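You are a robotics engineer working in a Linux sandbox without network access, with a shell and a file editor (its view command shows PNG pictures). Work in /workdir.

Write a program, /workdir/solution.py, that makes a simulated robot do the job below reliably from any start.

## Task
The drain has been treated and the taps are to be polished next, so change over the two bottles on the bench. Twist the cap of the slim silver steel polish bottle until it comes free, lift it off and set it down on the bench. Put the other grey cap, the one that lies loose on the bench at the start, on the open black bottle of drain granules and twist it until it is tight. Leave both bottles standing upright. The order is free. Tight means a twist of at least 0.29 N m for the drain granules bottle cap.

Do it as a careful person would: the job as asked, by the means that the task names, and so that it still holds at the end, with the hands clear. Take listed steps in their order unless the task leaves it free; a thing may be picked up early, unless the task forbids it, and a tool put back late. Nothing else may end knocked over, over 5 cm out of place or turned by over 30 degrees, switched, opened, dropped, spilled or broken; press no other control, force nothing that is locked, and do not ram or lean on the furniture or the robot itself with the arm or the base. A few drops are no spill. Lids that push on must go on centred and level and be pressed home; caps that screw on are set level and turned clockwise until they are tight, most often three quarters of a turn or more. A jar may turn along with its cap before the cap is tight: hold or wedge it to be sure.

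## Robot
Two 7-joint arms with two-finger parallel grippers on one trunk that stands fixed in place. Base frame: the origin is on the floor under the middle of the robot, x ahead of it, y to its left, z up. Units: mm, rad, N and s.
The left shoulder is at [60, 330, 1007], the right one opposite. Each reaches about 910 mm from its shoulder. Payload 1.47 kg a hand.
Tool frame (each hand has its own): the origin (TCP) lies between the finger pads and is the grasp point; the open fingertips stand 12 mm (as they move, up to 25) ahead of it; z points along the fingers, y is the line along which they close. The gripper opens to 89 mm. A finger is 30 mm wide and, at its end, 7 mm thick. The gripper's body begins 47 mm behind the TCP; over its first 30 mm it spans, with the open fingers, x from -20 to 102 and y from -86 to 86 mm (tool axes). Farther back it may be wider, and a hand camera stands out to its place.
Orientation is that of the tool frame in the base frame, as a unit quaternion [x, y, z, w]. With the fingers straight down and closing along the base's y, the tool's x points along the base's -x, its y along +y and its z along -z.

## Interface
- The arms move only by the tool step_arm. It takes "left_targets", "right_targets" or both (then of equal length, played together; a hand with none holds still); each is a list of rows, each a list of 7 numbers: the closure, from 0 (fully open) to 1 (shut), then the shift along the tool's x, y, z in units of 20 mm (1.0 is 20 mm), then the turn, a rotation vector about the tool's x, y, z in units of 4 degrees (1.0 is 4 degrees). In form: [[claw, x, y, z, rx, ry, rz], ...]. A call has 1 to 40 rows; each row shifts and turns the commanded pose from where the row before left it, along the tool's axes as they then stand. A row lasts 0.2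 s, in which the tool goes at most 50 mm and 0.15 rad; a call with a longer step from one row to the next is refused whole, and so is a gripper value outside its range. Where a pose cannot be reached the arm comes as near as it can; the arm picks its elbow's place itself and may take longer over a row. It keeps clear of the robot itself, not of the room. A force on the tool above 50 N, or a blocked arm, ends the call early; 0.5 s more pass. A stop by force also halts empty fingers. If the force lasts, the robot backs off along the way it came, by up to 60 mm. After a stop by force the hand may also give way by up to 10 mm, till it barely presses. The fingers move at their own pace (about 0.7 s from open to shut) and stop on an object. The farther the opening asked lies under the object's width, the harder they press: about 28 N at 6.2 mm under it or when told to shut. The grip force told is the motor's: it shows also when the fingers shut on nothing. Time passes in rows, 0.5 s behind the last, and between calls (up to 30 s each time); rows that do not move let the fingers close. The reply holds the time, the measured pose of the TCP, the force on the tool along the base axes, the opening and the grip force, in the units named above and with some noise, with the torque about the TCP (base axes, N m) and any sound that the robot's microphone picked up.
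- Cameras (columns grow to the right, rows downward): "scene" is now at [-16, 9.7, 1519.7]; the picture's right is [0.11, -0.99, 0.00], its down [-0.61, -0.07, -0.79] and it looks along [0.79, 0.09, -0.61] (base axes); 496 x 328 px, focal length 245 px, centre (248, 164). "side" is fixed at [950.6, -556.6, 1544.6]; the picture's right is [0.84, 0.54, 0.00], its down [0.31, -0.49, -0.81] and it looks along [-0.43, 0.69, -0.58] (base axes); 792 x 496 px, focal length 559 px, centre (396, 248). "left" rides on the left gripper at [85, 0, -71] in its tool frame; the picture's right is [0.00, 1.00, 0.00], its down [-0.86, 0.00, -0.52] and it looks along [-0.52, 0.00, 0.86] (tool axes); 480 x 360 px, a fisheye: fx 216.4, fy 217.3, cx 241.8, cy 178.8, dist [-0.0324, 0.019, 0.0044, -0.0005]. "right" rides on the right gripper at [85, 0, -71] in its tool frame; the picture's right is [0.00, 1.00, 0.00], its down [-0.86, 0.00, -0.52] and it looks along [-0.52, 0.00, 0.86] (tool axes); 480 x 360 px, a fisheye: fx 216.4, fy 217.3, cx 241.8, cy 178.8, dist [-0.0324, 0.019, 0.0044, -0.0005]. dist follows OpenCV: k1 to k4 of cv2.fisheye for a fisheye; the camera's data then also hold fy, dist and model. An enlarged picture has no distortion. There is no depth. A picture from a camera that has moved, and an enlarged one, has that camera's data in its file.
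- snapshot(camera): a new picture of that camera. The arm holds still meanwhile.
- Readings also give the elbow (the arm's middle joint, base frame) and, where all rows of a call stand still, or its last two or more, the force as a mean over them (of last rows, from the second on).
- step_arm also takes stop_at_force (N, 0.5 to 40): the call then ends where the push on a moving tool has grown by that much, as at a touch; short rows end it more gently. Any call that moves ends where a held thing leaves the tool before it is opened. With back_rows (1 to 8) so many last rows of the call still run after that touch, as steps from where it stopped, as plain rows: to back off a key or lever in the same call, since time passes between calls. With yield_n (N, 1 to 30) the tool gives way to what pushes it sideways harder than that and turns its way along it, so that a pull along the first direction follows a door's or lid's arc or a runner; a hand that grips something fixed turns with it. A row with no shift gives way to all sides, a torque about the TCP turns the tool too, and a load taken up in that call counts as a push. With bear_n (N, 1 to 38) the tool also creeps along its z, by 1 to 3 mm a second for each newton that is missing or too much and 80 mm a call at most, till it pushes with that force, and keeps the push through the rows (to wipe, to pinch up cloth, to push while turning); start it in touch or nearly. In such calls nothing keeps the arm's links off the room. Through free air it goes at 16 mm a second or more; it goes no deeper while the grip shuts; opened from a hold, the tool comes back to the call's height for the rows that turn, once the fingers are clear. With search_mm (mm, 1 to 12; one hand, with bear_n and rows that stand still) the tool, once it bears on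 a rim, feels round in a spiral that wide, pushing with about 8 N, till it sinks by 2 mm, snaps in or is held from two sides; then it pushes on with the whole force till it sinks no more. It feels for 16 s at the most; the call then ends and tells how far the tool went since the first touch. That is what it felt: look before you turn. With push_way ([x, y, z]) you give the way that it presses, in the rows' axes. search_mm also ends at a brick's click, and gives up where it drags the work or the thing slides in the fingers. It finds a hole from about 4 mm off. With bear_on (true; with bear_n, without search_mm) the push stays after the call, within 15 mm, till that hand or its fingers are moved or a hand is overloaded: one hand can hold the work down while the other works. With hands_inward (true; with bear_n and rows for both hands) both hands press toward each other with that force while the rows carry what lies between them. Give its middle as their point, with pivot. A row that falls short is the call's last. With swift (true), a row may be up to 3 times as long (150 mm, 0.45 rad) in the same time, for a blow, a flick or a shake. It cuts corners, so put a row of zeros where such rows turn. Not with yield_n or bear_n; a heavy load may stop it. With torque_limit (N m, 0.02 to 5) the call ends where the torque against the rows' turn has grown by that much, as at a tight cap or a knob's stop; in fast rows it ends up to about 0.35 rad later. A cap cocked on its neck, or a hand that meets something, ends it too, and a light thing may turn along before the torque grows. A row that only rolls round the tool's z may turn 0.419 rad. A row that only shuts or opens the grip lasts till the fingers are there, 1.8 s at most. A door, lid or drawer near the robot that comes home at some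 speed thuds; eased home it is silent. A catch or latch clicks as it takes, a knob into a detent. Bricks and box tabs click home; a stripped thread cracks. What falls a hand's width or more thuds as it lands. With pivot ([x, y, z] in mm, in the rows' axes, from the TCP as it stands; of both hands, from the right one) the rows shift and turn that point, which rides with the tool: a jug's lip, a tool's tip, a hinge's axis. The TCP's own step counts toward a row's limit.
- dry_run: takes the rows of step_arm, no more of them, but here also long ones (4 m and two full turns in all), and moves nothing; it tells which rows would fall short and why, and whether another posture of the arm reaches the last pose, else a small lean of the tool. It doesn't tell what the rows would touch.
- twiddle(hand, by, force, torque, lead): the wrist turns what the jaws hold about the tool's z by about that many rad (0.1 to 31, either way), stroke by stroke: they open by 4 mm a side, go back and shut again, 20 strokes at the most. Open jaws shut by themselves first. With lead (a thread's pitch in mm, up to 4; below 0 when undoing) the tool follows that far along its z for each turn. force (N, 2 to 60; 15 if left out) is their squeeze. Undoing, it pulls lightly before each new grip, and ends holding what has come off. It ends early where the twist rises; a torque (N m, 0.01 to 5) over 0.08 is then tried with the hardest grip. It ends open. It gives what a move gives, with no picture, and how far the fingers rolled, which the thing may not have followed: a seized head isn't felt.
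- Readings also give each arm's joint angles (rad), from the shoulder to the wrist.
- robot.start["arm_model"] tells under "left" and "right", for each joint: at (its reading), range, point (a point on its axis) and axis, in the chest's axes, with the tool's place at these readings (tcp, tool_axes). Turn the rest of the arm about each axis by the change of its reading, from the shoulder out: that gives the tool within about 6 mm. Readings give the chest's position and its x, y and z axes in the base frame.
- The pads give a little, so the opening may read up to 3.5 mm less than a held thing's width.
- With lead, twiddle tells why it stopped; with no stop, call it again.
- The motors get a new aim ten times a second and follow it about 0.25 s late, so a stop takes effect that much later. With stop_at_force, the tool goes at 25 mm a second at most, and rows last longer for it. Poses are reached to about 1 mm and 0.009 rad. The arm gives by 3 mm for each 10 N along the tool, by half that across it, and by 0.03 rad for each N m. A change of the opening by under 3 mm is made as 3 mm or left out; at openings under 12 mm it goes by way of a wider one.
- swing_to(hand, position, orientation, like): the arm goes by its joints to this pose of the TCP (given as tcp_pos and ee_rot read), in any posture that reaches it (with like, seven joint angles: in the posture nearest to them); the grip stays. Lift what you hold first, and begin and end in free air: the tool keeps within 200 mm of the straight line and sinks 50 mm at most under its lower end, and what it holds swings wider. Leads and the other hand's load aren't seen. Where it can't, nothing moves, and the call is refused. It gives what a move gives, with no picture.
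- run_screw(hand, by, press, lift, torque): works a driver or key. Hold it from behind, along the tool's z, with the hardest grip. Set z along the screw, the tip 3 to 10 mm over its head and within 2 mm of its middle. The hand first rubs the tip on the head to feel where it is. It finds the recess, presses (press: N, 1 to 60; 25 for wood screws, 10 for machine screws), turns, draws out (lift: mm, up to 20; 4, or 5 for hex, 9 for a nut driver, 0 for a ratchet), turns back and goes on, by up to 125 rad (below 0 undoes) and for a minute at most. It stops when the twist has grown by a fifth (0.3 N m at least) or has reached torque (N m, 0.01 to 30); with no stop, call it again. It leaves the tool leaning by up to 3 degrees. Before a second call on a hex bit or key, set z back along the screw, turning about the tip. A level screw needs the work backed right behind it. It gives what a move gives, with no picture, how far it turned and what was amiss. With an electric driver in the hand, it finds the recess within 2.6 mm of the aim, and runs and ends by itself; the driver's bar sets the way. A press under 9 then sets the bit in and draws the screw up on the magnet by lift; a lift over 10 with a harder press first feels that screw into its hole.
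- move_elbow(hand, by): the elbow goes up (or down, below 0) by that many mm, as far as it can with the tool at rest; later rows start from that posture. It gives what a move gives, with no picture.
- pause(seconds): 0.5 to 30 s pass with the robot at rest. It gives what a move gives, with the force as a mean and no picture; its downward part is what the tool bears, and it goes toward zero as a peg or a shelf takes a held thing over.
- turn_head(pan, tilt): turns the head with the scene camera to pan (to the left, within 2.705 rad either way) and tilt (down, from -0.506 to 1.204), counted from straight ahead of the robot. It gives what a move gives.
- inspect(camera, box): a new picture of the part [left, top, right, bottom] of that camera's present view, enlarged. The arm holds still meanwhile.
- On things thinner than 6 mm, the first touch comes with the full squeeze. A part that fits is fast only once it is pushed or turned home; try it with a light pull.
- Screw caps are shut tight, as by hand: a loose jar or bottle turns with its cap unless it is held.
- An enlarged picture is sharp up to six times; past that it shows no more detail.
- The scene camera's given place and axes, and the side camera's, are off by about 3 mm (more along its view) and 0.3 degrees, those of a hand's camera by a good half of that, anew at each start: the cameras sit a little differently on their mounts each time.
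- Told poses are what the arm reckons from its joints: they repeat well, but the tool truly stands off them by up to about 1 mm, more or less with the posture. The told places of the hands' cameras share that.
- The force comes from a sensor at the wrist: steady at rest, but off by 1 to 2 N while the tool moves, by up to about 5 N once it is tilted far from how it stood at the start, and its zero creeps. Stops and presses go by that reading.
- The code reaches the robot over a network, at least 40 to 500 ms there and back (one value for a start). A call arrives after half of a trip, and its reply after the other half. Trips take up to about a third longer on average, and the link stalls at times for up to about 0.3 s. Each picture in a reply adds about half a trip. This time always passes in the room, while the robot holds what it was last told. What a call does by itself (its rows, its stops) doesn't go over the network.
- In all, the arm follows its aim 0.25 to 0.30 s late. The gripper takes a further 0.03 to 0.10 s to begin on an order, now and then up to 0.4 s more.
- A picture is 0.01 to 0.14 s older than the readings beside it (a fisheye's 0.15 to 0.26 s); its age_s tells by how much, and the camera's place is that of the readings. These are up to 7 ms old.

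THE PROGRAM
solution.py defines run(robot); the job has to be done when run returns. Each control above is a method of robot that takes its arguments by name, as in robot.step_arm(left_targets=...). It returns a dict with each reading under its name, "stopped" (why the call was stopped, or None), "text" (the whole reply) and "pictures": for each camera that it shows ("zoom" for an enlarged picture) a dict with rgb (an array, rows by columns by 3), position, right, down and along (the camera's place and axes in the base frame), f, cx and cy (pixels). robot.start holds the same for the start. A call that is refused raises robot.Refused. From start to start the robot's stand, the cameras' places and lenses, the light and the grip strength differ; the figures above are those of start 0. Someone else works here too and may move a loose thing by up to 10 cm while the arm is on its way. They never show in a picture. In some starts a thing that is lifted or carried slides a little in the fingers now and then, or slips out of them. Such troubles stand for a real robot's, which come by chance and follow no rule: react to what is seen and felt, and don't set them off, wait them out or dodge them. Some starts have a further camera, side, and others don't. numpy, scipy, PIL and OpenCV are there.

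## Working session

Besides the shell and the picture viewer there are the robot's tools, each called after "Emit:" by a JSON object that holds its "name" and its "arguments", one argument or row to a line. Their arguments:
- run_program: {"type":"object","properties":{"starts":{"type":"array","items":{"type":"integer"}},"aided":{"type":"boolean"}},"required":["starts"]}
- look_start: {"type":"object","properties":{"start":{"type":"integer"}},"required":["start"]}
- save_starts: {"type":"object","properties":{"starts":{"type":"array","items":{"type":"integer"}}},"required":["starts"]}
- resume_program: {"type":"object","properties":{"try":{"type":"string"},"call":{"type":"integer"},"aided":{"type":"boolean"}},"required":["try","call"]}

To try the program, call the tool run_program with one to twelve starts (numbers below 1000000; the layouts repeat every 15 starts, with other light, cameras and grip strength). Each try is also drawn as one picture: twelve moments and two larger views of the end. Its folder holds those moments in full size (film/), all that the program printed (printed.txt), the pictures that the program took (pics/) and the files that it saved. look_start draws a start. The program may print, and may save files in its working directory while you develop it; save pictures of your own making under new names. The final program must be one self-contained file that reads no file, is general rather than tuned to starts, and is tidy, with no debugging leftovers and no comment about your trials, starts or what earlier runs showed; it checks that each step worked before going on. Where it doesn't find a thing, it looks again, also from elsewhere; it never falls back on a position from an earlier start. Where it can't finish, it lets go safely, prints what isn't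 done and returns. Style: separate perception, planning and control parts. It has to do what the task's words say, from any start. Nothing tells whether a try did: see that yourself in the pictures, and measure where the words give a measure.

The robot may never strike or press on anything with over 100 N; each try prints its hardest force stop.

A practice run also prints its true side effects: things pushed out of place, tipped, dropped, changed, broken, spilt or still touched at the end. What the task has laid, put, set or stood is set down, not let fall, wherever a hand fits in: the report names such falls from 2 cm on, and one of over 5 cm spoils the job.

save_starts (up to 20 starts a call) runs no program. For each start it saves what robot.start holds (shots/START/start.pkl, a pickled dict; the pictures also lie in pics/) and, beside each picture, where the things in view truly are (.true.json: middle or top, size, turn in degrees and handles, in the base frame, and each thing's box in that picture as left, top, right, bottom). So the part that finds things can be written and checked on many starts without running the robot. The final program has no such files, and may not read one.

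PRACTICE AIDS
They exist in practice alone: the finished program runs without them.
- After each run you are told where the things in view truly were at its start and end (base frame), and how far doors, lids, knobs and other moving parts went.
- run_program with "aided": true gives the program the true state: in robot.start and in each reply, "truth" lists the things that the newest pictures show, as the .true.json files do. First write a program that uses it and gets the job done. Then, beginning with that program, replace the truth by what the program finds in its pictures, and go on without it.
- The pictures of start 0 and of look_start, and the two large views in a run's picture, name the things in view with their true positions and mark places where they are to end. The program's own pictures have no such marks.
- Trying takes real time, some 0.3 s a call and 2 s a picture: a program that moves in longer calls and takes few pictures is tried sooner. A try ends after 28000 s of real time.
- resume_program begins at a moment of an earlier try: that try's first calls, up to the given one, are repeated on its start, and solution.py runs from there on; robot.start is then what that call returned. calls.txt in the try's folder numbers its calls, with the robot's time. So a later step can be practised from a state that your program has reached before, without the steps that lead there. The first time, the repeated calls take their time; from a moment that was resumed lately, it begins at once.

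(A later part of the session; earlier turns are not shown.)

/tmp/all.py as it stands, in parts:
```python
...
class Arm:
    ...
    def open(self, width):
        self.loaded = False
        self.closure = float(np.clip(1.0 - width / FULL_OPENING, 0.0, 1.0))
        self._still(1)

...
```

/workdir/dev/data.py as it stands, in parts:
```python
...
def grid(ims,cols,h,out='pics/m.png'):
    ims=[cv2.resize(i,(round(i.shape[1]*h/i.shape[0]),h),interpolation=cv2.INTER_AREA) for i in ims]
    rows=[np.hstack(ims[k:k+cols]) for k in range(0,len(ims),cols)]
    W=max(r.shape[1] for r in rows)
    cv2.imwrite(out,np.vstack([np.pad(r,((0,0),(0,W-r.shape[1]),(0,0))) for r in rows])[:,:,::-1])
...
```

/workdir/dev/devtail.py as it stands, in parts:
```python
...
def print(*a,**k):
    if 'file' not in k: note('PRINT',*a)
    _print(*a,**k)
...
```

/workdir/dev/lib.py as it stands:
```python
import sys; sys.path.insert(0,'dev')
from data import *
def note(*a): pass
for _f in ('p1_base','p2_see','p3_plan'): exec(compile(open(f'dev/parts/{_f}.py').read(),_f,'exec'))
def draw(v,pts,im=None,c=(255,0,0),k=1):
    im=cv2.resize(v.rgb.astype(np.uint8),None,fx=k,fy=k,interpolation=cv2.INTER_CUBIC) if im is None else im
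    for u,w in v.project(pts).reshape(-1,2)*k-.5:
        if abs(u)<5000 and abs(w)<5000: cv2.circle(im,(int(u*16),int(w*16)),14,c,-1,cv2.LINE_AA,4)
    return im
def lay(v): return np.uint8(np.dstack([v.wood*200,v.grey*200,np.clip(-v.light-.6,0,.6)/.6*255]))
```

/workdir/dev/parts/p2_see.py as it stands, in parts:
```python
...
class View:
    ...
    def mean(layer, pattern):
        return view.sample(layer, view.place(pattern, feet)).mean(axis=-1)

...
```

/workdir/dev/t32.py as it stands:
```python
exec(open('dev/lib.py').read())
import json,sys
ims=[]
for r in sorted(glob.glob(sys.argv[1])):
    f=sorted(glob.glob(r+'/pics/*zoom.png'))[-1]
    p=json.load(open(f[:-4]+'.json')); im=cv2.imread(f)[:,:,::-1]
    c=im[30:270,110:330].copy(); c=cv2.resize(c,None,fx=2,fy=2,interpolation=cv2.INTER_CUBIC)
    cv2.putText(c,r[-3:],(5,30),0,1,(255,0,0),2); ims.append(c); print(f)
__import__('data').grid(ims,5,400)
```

```bash
cd /workdir; cmp solution.py dev/final_032.py && echo same; python dev/t32.py 'runs/032*' >/dev/null; cp pics/m.png pics/end032.png; for r in runs/032*; do echo -n "${r: -3}: "; awk '{c=substr($4,1,2); if(c=="st")c="."; else if(c=="pa")c="p"; else if(c=="sn")c="S"; else if(c=="in")c="Z"; else if(c=="sw")c="w"; else if(c=="mo")c="e"; else c="H"; printf "%s",c}END{print ""}' $r/calls.txt; done; python - <<'E'
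import sys; sys.path.insert(0,'dev')
from data import *
import os
ims=[]
for s in (202,203,204):
    fs=sorted(glob.glob(f'runs/032_start{s}/pics/*_zoom.png'))
    sc=[f for f in fs if os.path.exists(f[:-12]+'%03d_scene.png'%(int(f[-12:-9])-1))]
    for f in sc[:5]:
        im=cv2.imread(f)[:,:,::-1].copy(); cv2.putText(im,f'{s} '+os.path.basename(f)[:3],(5,320),0,.8,(255,0,0),2); ims.append(im)
grid(ims,5,260)
E
```

```text
same
201: wewHpSZpSZ..pSZ..pS....pSZ.pSZ..pSZ......pSZ..p.p..p..p..p..p..p..p..p..p.p.p.p.p.p.p.p.p.p.....we.wHpSZ..pS.........pSZ.pSZ..p....p....p.....p.....p..................we.wHpSZpSZ..pSZ.we.wHpSZ.we.w
202: wewHpSZpSZ..pSZ..pS....pSZ.pSZ..pSZ..........we.wHpSZpSZZ.we.w..pS..........we.w..pSZ...........pSZ..pSZ............pSZ..pS....pSZ.pSZ..pSZ......pSZ..p.p..p..p..p..p..p..p..p..p.p.p.p.p.p.p.p.p.p.p.p...........we.wHpSZ..pS....pSZ.pSZ..p....p....p.....p.....p............we.wHpSZpSZ..pSZ.we.wHpSZ.we.w
203: wewHpSZpSZ..pSZ..pS....pSZ.pSZ..pSZ...........we.wHpSZpSZ..pSZ..pS....pSZ.pSZ..pSZ......pSZ..p.p.p.p..p..p.p.p..p..p.p.p..p..p.p.p..p..p.p.p.p.p.p.p.....we..wHpSZ..pS.........pSZ.pSZ..p....p....p.....p.....p.................we.wHpSZpSZ..pSZ.we.wHpSZ.we.w
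204: wewHpSZpSZ..pSZ..pS.....pSZ.pSZ..pSZ...........we.wHpSZpSZ..pSZ..pS....pSZ.pSZ..pSZ......pSZ..p.p..p..p..p..p..p..p...p..p.p.p.p.p.p.....we.wHpSZ..pS....pSZ.pSZ..p....p.....p.....p.....p...........we.wHpSZpSZ..pSZ.we.wHpSZ.we.w
205: wewHpSZpSZ..pSZ..pS....pSZ.pSZ..pSZ......pSZ...p.p..p..p..p..p..p..p..p..p.p.p.p.p.p.p.....we..wHpSZ..pS.........pSZ.pSZ..p....p....p.....p.....p..................we.wHpSZpSZ..pSZ.we.wHpSZ.we.w
206: wewHpSZpSZ..pSZ..pS....pSZ.pSZ..pSZ......pSZ..p.p..p..p..p..p.p..p..p.p.p..p..p.p.p.p.p.p.p.....we..wHpSZ..pS.........pSZ.pSZ..p....p....p.....p.....p..................we.wHpSZpSZ..pSZ.we.wHpSZ.we.w
207: wewHpSZpSZ..pSZ..pS....pSZ.pSZ..pSZ......pSZ..p.p..p..p..p..p..p..p..p..p.p.p.p.p.p.p.p.p.....we..wHpSZ..pS..........pSZ.pSZ..p....p....p.....p.....p..................we.wHpSZpSZ..pSZ.we.wHpSZ.we.w
208: wewHpSZpSZ..pSZ..pS....pSZ.pSZ..pSZ......pSZ..p.p..p..p..p..p..p..p..p..p.p.p.p.p.p.p.p.....we..wHpSZ..pS.........pSZ.pSZ..p....p....p.....p.....p..................we.wHpSZpSZ..pSZ.we.wHpSZ.we.w
209: wewHpSZpSZ..pSZ..pS....pSZ.pSZ..pSZ......pSZ..p.p.p.p..p..p.p.p..p..p..p..p.p.p..p..p.p.p.p.p.p.p.p.p.p.p.....we..wHpSZ..pS.........pSZ.pSZ..p....p....p.....p.....p..................we.wHpSZpSZ..pSZ.we.wHpSZ.we.w
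210: wewHpSZpSZ..pSZ..pS....pSZ.pSZ..pSZ......pSZ..p.p..p..p..p..p..p..p...p..p..p..p.p.p.p.p.p.p.p.p.....we.wHpSZ..pS.........pSZ.pSZ..p....p....p......p.....p.................we.wHpSZpSZ..pSZ.we.wHpSZ.we.w
```

View /workdir/pics/end032.png

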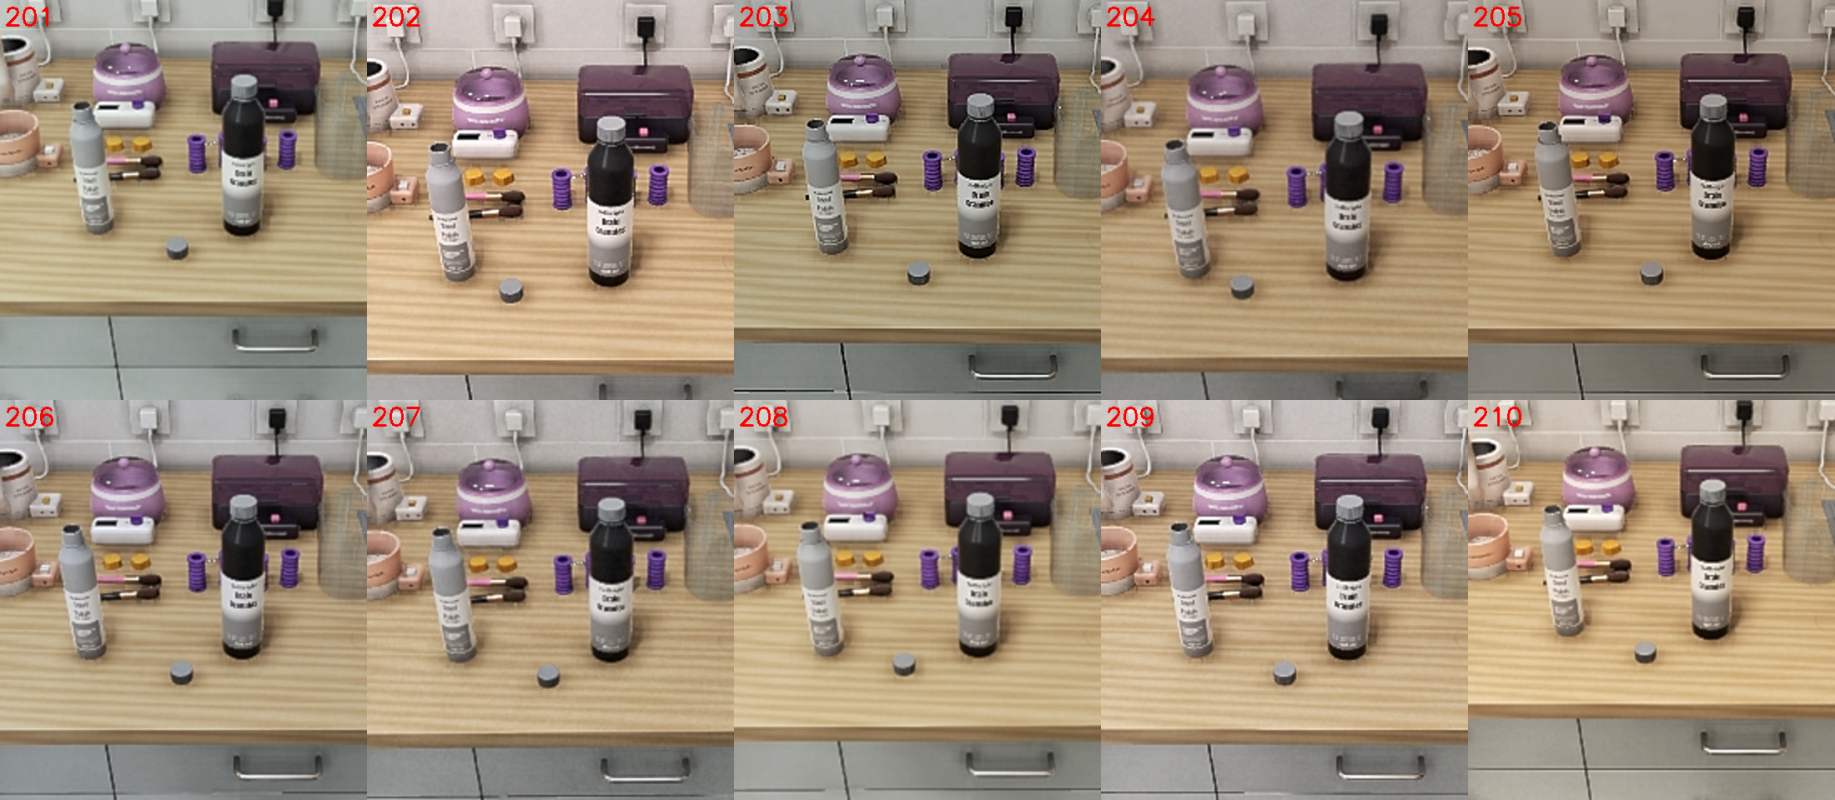

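View /workdir/pics/m.png

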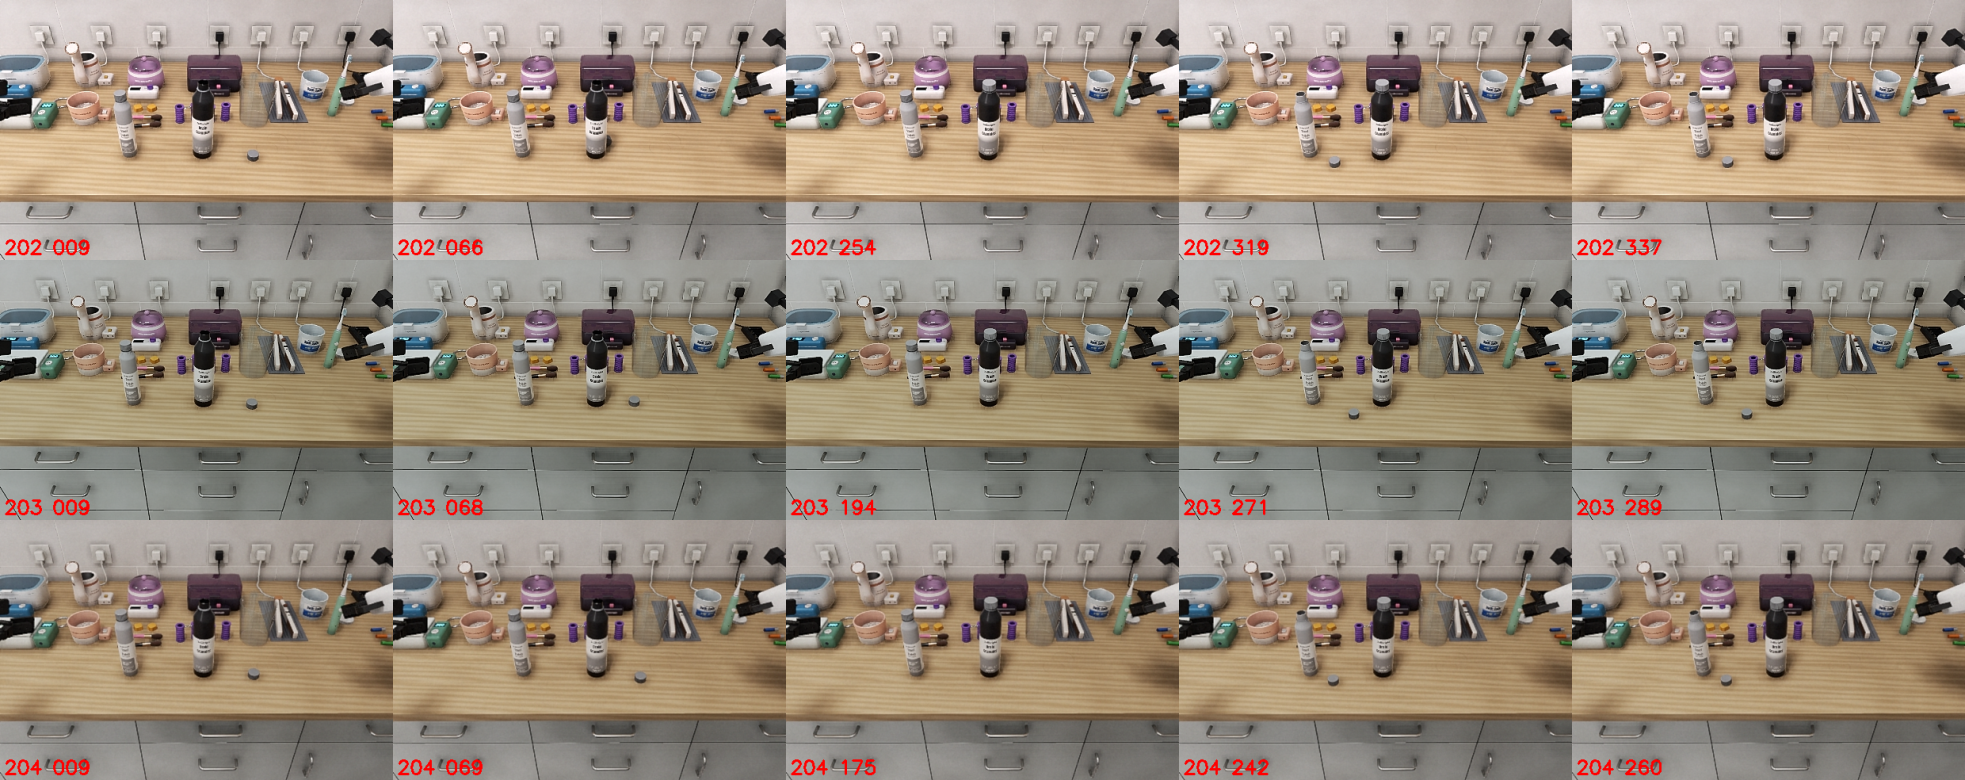

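```bash
cd /workdir; python - <<'E'
import glob,re,numpy as np
np.set_printoptions(precision=2,suppress=True,linewidth=200)
free=[];ends=[];res=[]
for f in sorted(glob.glob('runs/02[0-7]*/notes.txt')+glob.glob('runs/031*/notes.txt')):
    T=np.array([[float(a),float(b)] for a,b in re.findall(r'turned ([\d.]+) twist (-?[\d.]+)',open(f).read())])
    if len(T)<5: continue
    end=T[-1,0]; a=T[T[:,0]<end-40,1]; free+=list(a)
    b=T[T[:,0]>end-13]
    if len(b)>=4:
        p=np.polyfit(b[:,0]-end,b[:,1],1); res+=list(b[:,1]-np.polyval(p,b[:,0]-end)); ends.append(p[1])
        print(f[5:-10],'free',a.mean().round(2),a.max(),'fit end %.2f slope %.3f'%(p[1],p[0]),T[-9:,1])
print(np.mean(free),np.std(free),np.max(free),len(free),np.std(res),np.min(ends))
E
```

```text
020_start0 free 0.02 0.05 fit end 0.57 slope 0.013 [ 0.15 -0.34  0.18  0.42  0.46  0.49  0.5   0.5   0.61]
020_start1 free -0.01 0.01 fit end 0.58 slope 0.014 [0.27 0.32 0.43 0.45 0.43 0.46 0.48 0.48 0.67]
024_start0 free -0.0 -0.0 fit end 0.52 slope 0.022 [-0.   -0.   -0.09  0.28  0.3   0.34  0.39  0.49  0.52]
024_start1 free 0.03 0.09 fit end 0.50 slope 0.009 [0.26 0.3  0.38 0.39 0.41 0.42 0.47 0.45 0.51]
024_start3 free 0.02 0.03 fit end 0.57 slope 0.041 [-0.01  0.02  0.02 -0.11  0.33  0.35  0.41  0.47  0.5 ]
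024_start7 free -0.05 -0.01 fit end 0.54 slope 0.011 [0.31 0.35 0.38 0.42 0.47 0.47 0.37 0.44 0.66]
024_start9 free -0.15 -0.15 fit end 0.47 slope 0.013 [0.24 0.3  0.37 0.37 0.36 0.34 0.36 0.42 0.55]
026_start2 free -0.05 -0.03 fit end 0.58 slope 0.017 [0.23 0.26 0.34 0.38 0.44 0.45 0.46 0.45 0.67]
026_start4 free -0.02 0.01 fit end 0.55 slope 0.016 [0.22 0.2  0.33 0.37 0.42 0.44 0.44 0.42 0.64]
026_start6 free 0.01 0.03 fit end 0.48 slope 0.021 [ 0.02 -0.01 -0.25  0.23  0.27  0.32  0.38  0.39  0.51]
027_start11 free 0.03 0.08 fit end 0.54 slope 0.019 [-0.02 -0.2   0.26  0.31  0.39  0.37  0.47  0.48  0.55]
027_start12 free 0.01 0.05 fit end 0.50 slope 0.014 [0.24 0.23 0.28 0.31 0.41 0.38 0.48 0.42 0.52]
027_start13 free -0.01 0.01 fit end 0.56 slope 0.016 [0.27 0.33 0.37 0.39 0.4  0.43 0.5  0.48 0.61]
027_start14 free 0.02 0.09 fit end 0.54 slope 0.023 [-0.04  0.   -0.18  0.28  0.31  0.34  0.44  0.48  0.55]
027_start15 free 0.01 0.05 fit end 0.52 slope 0.020 [-0.02  0.05 -0.19  0.26  0.33  0.39  0.44  0.46  0.52]
027_start16 free -0.1 -0.09 fit end 0.44 slope 0.007 [0.25 0.28 0.34 0.39 0.4  0.36 0.34 0.33 0.57]
027_start17 free 0.0 0.03 fit end 0.52 slope 0.024 [ 0.03  0.03 -0.19  0.23  0.27  0.35  0.41  0.47  0.51]
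027_start18 free -0.08 -0.04 fit end 0.51 slope 0.021 [-0.11 -0.23  0.29  0.21  0.36  0.4   0.41  0.38  0.55]
027_start20 free 0.01 0.05 fit end 0.56 slope 0.014 [-0.19  0.29  0.31  0.38  0.46  0.48  0.46  0.44  0.64]
031_start1 free 0.01 0.03 fit end 0.58 slope 0.022 [0.27 0.31 0.34 0.34 0.37 0.41 0.45 0.45 0.66]
031_start106 free -0.0 0.02 fit end 0.61 slope 0.020 [0.22 0.24 0.33 0.34 0.47 0.49 0.5  0.5  0.66]
031_start109 free -0.01 0.0 fit end 0.54 slope 0.037 [-0.    0.   -0.05 -0.07  0.31  0.35  0.41  0.41  0.5 ]
031_start19 free -0.08 -0.04 fit end 0.53 slope 0.018 [-0.18  0.23  0.26  0.31  0.36  0.42  0.43  0.49  0.54]
031_start3 free 0.0 0.03 fit end 0.50 slope 0.020 [ 0.    0.03 -0.04  0.28  0.31  0.34  0.41  0.46  0.51]
031_start9 free -0.13 -0.1 fit end 0.46 slope 0.015 [0.24 0.2  0.26 0.28 0.36 0.39 0.33 0.36 0.54]
-0.021764705882352943 0.055755273463871935 0.09 102 0.05176656361888749 0.44199185993099066
```

```bash
cd /workdir; python - <<'E'
import re,glob
for r in sorted(glob.glob('runs/032*')):
    s=''.join({'st':'.','pa':'p','sn':'S','in':'Z','sw':'w','mo':'e'}.get(l.split()[3][:2],'H') for l in open(r+'/calls.txt'))
    m=re.search(r'(\.p){5,}(?=\.{4,}w)',s); print(r,m.end())
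E
cat > solution.py <<'E'
import numpy as np
def run(robot):
    def tw(n=4):
        out = []
        for _ in range(n):
            r = robot.pause(seconds=1.0)
            out.append([r["right_wrist_torque"][2], r["left_wrist_torque"][2], *r["right_wrist_force"][:2], *r["left_wrist_force"][:2]])
        return np.mean(out, axis=0)
    print("opening", robot.start["right_opening"])
    a = tw()
    robot.step_arm(right_targets=[[0.44, 0, 0, 0, 0, 0, 0]])
    b = tw()
    print("held minus released: right Mz, left Mz, right Fxy, left Fxy", np.round(a - b, 2))
E
```

```text
runs/032_start201 91
runs/032_start202 199
runs/032_start203 148
runs/032_start204 132
runs/032_start205 86
runs/032_start206 91
runs/032_start207 89
runs/032_start208 87
runs/032_start209 105
runs/032_start210 96
```

Emit:
{"name": "resume_program", "arguments": {
  "try": "032_start206",
  "call": 91
}}

```text
start 206: the program ran to its end; ended at 174 s after 9 calls; force stops 0; side effects: drain granules is still touched; picture: runs/033_start206/film.png
truly, at the start (base frame, mm): steel polish bottle middle [740.0, 200.0, 966.0], turned -90.0 degrees; drain granules bottle middle [740.0, -20.0, 984.0], turned -90.0 degrees; steel polish bottle cap middle [740.0, 200.0, 1067.0], turned -90.0 degrees
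truly, at the end (base frame, mm): steel polish bottle middle [740.0, 200.0, 966.0], turned -90.0 degrees; drain granules bottle middle [743.0, -19.0, 984.0], turned -88.0 degrees; drain granules bottle cap middle [743.0, -19.0, 1103.0], turned 49.0 degrees; heated roller middle [900.0, -49.0, 890.0], turned -90.0 degrees; heated roller middle [912.0, 3.0, 890.0], turned -90.0 degrees; heated roller middle [900.0, 55.0, 890.0], turned -90.0 degrees; heated roller middle [912.0, -101.0, 890.0], turned -90.0 degrees; steel polish bottle cap middle [740.0, 200.0, 1067.0], turned -90.0 degrees; make-up brush middle [863.0, 190.0, 870.0], turned -86.0 degrees; bench third top drawer middle [806.0, -70.0, 722.0], slid to 0.0 (shut 0.0, open 400.0); bench jug middle [925.0, -200.0, 932.0], turned 0.0 degrees; teaspoon middle [980.0, 0.0, 867.0], turned -86.0 degrees; make-up brush middle [912.0, 190.0, 870.0], turned -95.0 degrees; wax block middle [970.0, 160.0, 867.0], turned -50.0 degrees; wax block middle [970.0, 210.0, 867.0], turned -70.0 degrees; roller heater switch middle [1062.0, -85.0, 900.0], slid to 0.0 (shut 0.0, open 18.0)
truly, parts that move: bench third top drawer slides from 0 (shut) to 400 (open) mm: 0 at the start, 0 to 0 on the way, 0 at the end; straightener arm turns from 0 (shut) to 9 (open) degrees: 9 at the start, 9 to 9 on the way, 9 at the end; roller heater switch slides from 0 (shut) to 18 (open) mm: 0 at the start, 0 to 0 on the way, 0 at the end; brush washer switch slides from 0 (shut) to 18 (open) mm: 0 at the start, 0 to 0 on the way, 0 at the end
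opening 33.5
held minus released: right Mz, left Mz, right Fxy, left Fxy [ 0.45 -0.38 -0.35 -1.9   1.1   1.18]
```

Emit:
{"name": "resume_program", "arguments": {
  "try": "032_start209",
  "call": 105
}}

```text
start 209: the program ran to its end; ended at 215 s after 9 calls; force stops 0; side effects: drain granules is still touched; picture: runs/034_start209/film.png
truly, at the start (base frame, mm): steel polish bottle middle [740.0, 200.0, 966.0], turned -90.0 degrees; drain granules bottle middle [740.0, -20.0, 984.0], turned -90.0 degrees; steel polish bottle cap middle [740.0, 200.0, 1067.0], turned -90.0 degrees
truly, at the end (base frame, mm): steel polish bottle middle [740.0, 200.0, 966.0], turned -90.0 degrees; drain granules bottle middle [740.0, -22.0, 984.0], turned -90.0 degrees; drain granules bottle cap middle [740.0, -22.0, 1103.0], turned 42.0 degrees; heated roller middle [900.0, -49.0, 890.0], turned -90.0 degrees; heated roller middle [912.0, 3.0, 890.0], turned -90.0 degrees; heated roller middle [900.0, 55.0, 890.0], turned -90.0 degrees; heated roller middle [912.0, -101.0, 890.0], turned -90.0 degrees; steel polish bottle cap middle [740.0, 200.0, 1067.0], turned -90.0 degrees; make-up brush middle [863.0, 190.0, 870.0], turned -86.0 degrees; bench jug middle [925.0, -200.0, 932.0], turned 0.0 degrees; bench third top drawer middle [806.0, -70.0, 722.0], slid to 0.0 (shut 0.0, open 400.0); teaspoon middle [980.0, 0.0, 867.0], turned -86.0 degrees; make-up brush middle [912.0, 190.0, 870.0], turned -95.0 degrees; wax block middle [970.0, 160.0, 867.0], turned -50.0 degrees; roller heater switch middle [1062.0, -85.0, 900.0], slid to 0.0 (shut 0.0, open 18.0); wax block middle [970.0, 210.0, 867.0], turned -70.0 degrees
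truly, parts that move: bench third top drawer slides from 0 (shut) to 400 (open) mm: 0 at the start, 0 to 0 on the way, 0 at the end; straightener arm turns from 0 (shut) to 9 (open) degrees: 9 at the start, 9 to 9 on the way, 9 at the end; brush washer switch slides from 0 (shut) to 18 (open) mm: 0 at the start, 0 to 0 on the way, 0 at the end; wax warmer dial turns from 0 (shut) to 180 (open) degrees: 0 at the start, 0 to 0 on the way, 0 at the end; roller heater switch slides from 0 (shut) to 18 (open) mm: 0 at the start, 0 to 0 on the way, 0 at the end
opening 33.4
held minus released: right Mz, left Mz, right Fxy, left Fxy [ 0.55 -0.54 -0.9  -1.65  1.3   1.53]
```

Emit:
{"name": "resume_program", "arguments": {
  "try": "032_start203",
  "call": 148
}}

```text
start 203: the program ran to its end; ended at 235 s after 9 calls; force stops 0; side effects: drain granules is still touched; picture: runs/035_start203/film.png
truly, at the start (base frame, mm): steel polish bottle middle [740.0, 200.0, 966.0], turned -90.0 degrees; drain granules bottle middle [740.0, -20.0, 984.0], turned -90.0 degrees
truly, at the end (base frame, mm): steel polish bottle middle [740.0, 200.0, 966.0], turned -90.0 degrees; drain granules bottle middle [742.0, -18.0, 984.0], turned -86.0 degrees; drain granules bottle cap middle [742.0, -17.0, 1103.0], turned 99.0 degrees; heated roller middle [900.0, -49.0, 890.0], turned -90.0 degrees; heated roller middle [912.0, 3.0, 890.0], turned -90.0 degrees; heated roller middle [900.0, 55.0, 890.0], turned -90.0 degrees; heated roller middle [912.0, -101.0, 890.0], turned -90.0 degrees; steel polish bottle cap middle [740.0, 200.0, 1067.0], turned -90.0 degrees; make-up brush middle [863.0, 190.0, 870.0], turned -86.0 degrees; bench jug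 middle [925.0, -200.0, 932.0], turned 0.0 degrees; bench third top drawer middle [806.0, -70.0, 722.0], slid to 0.0 (shut 0.0, open 400.0); teaspoon middle [980.0, 0.0, 867.0], turned -86.0 degrees; make-up brush middle [912.0, 190.0, 870.0], turned -95.0 degrees; wax block middle [970.0, 160.0, 867.0], turned -50.0 degrees; roller heater switch middle [1062.0, -85.0, 900.0], slid to 0.0 (shut 0.0, open 18.0); wax block middle [970.0, 210.0, 867.0], turned -70.0 degrees
truly, parts that move: bench third top drawer slides from 0 (shut) to 400 (open) mm: 0 at the start, 0 to 0 on the way, 0 at the end; straightener arm turns from 0 (shut) to 9 (open) degrees: 9 at the start, 9 to 9 on the way, 9 at the end; roller heater switch slides from 0 (shut) to 18 (open) mm: 0 at the start, 0 to 0 on the way, 0 at the end
opening 33.3
held minus released: right Mz, left Mz, right Fxy, left Fxy [ 0.43 -0.48 -0.07 -0.9   0.6   1.38]
```

```bash
cd /workdir; cp dev/final_032.py solution.py; for r in runs/032*; do cmp solution.py $r/solution.py || echo DIFF; done; python -c "import solution; print(solution.run)"; rm -rf __pycache__; wc -l solution.py; tail -16 solution.py
```

```text
<function run at 0x7faf73a5c2c0>
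1469 solution.py
        raise Trouble(f"the cap of the {neck.shape.name} does not come free")


def run(robot):
    job = Job(robot)
    steps = {"capping the drain granules bottle": job.close_drain,
             "uncapping the steel polish bottle": job.open_polish,
             "setting its cap down on the bench": job.check_polish_cap,
             "leaving both bottles upright in their places": job.tidy_up}
    undone = {what: job.attempt(step) for what, step in steps.items()}
    try:
        job.withdraw()
    except Trouble as trouble:
        undone["taking the hands clear"] = trouble
    for what, trouble in undone.items():
        print(f"Not done: {what}: {trouble}." if trouble else f"Done: {what}.")
```

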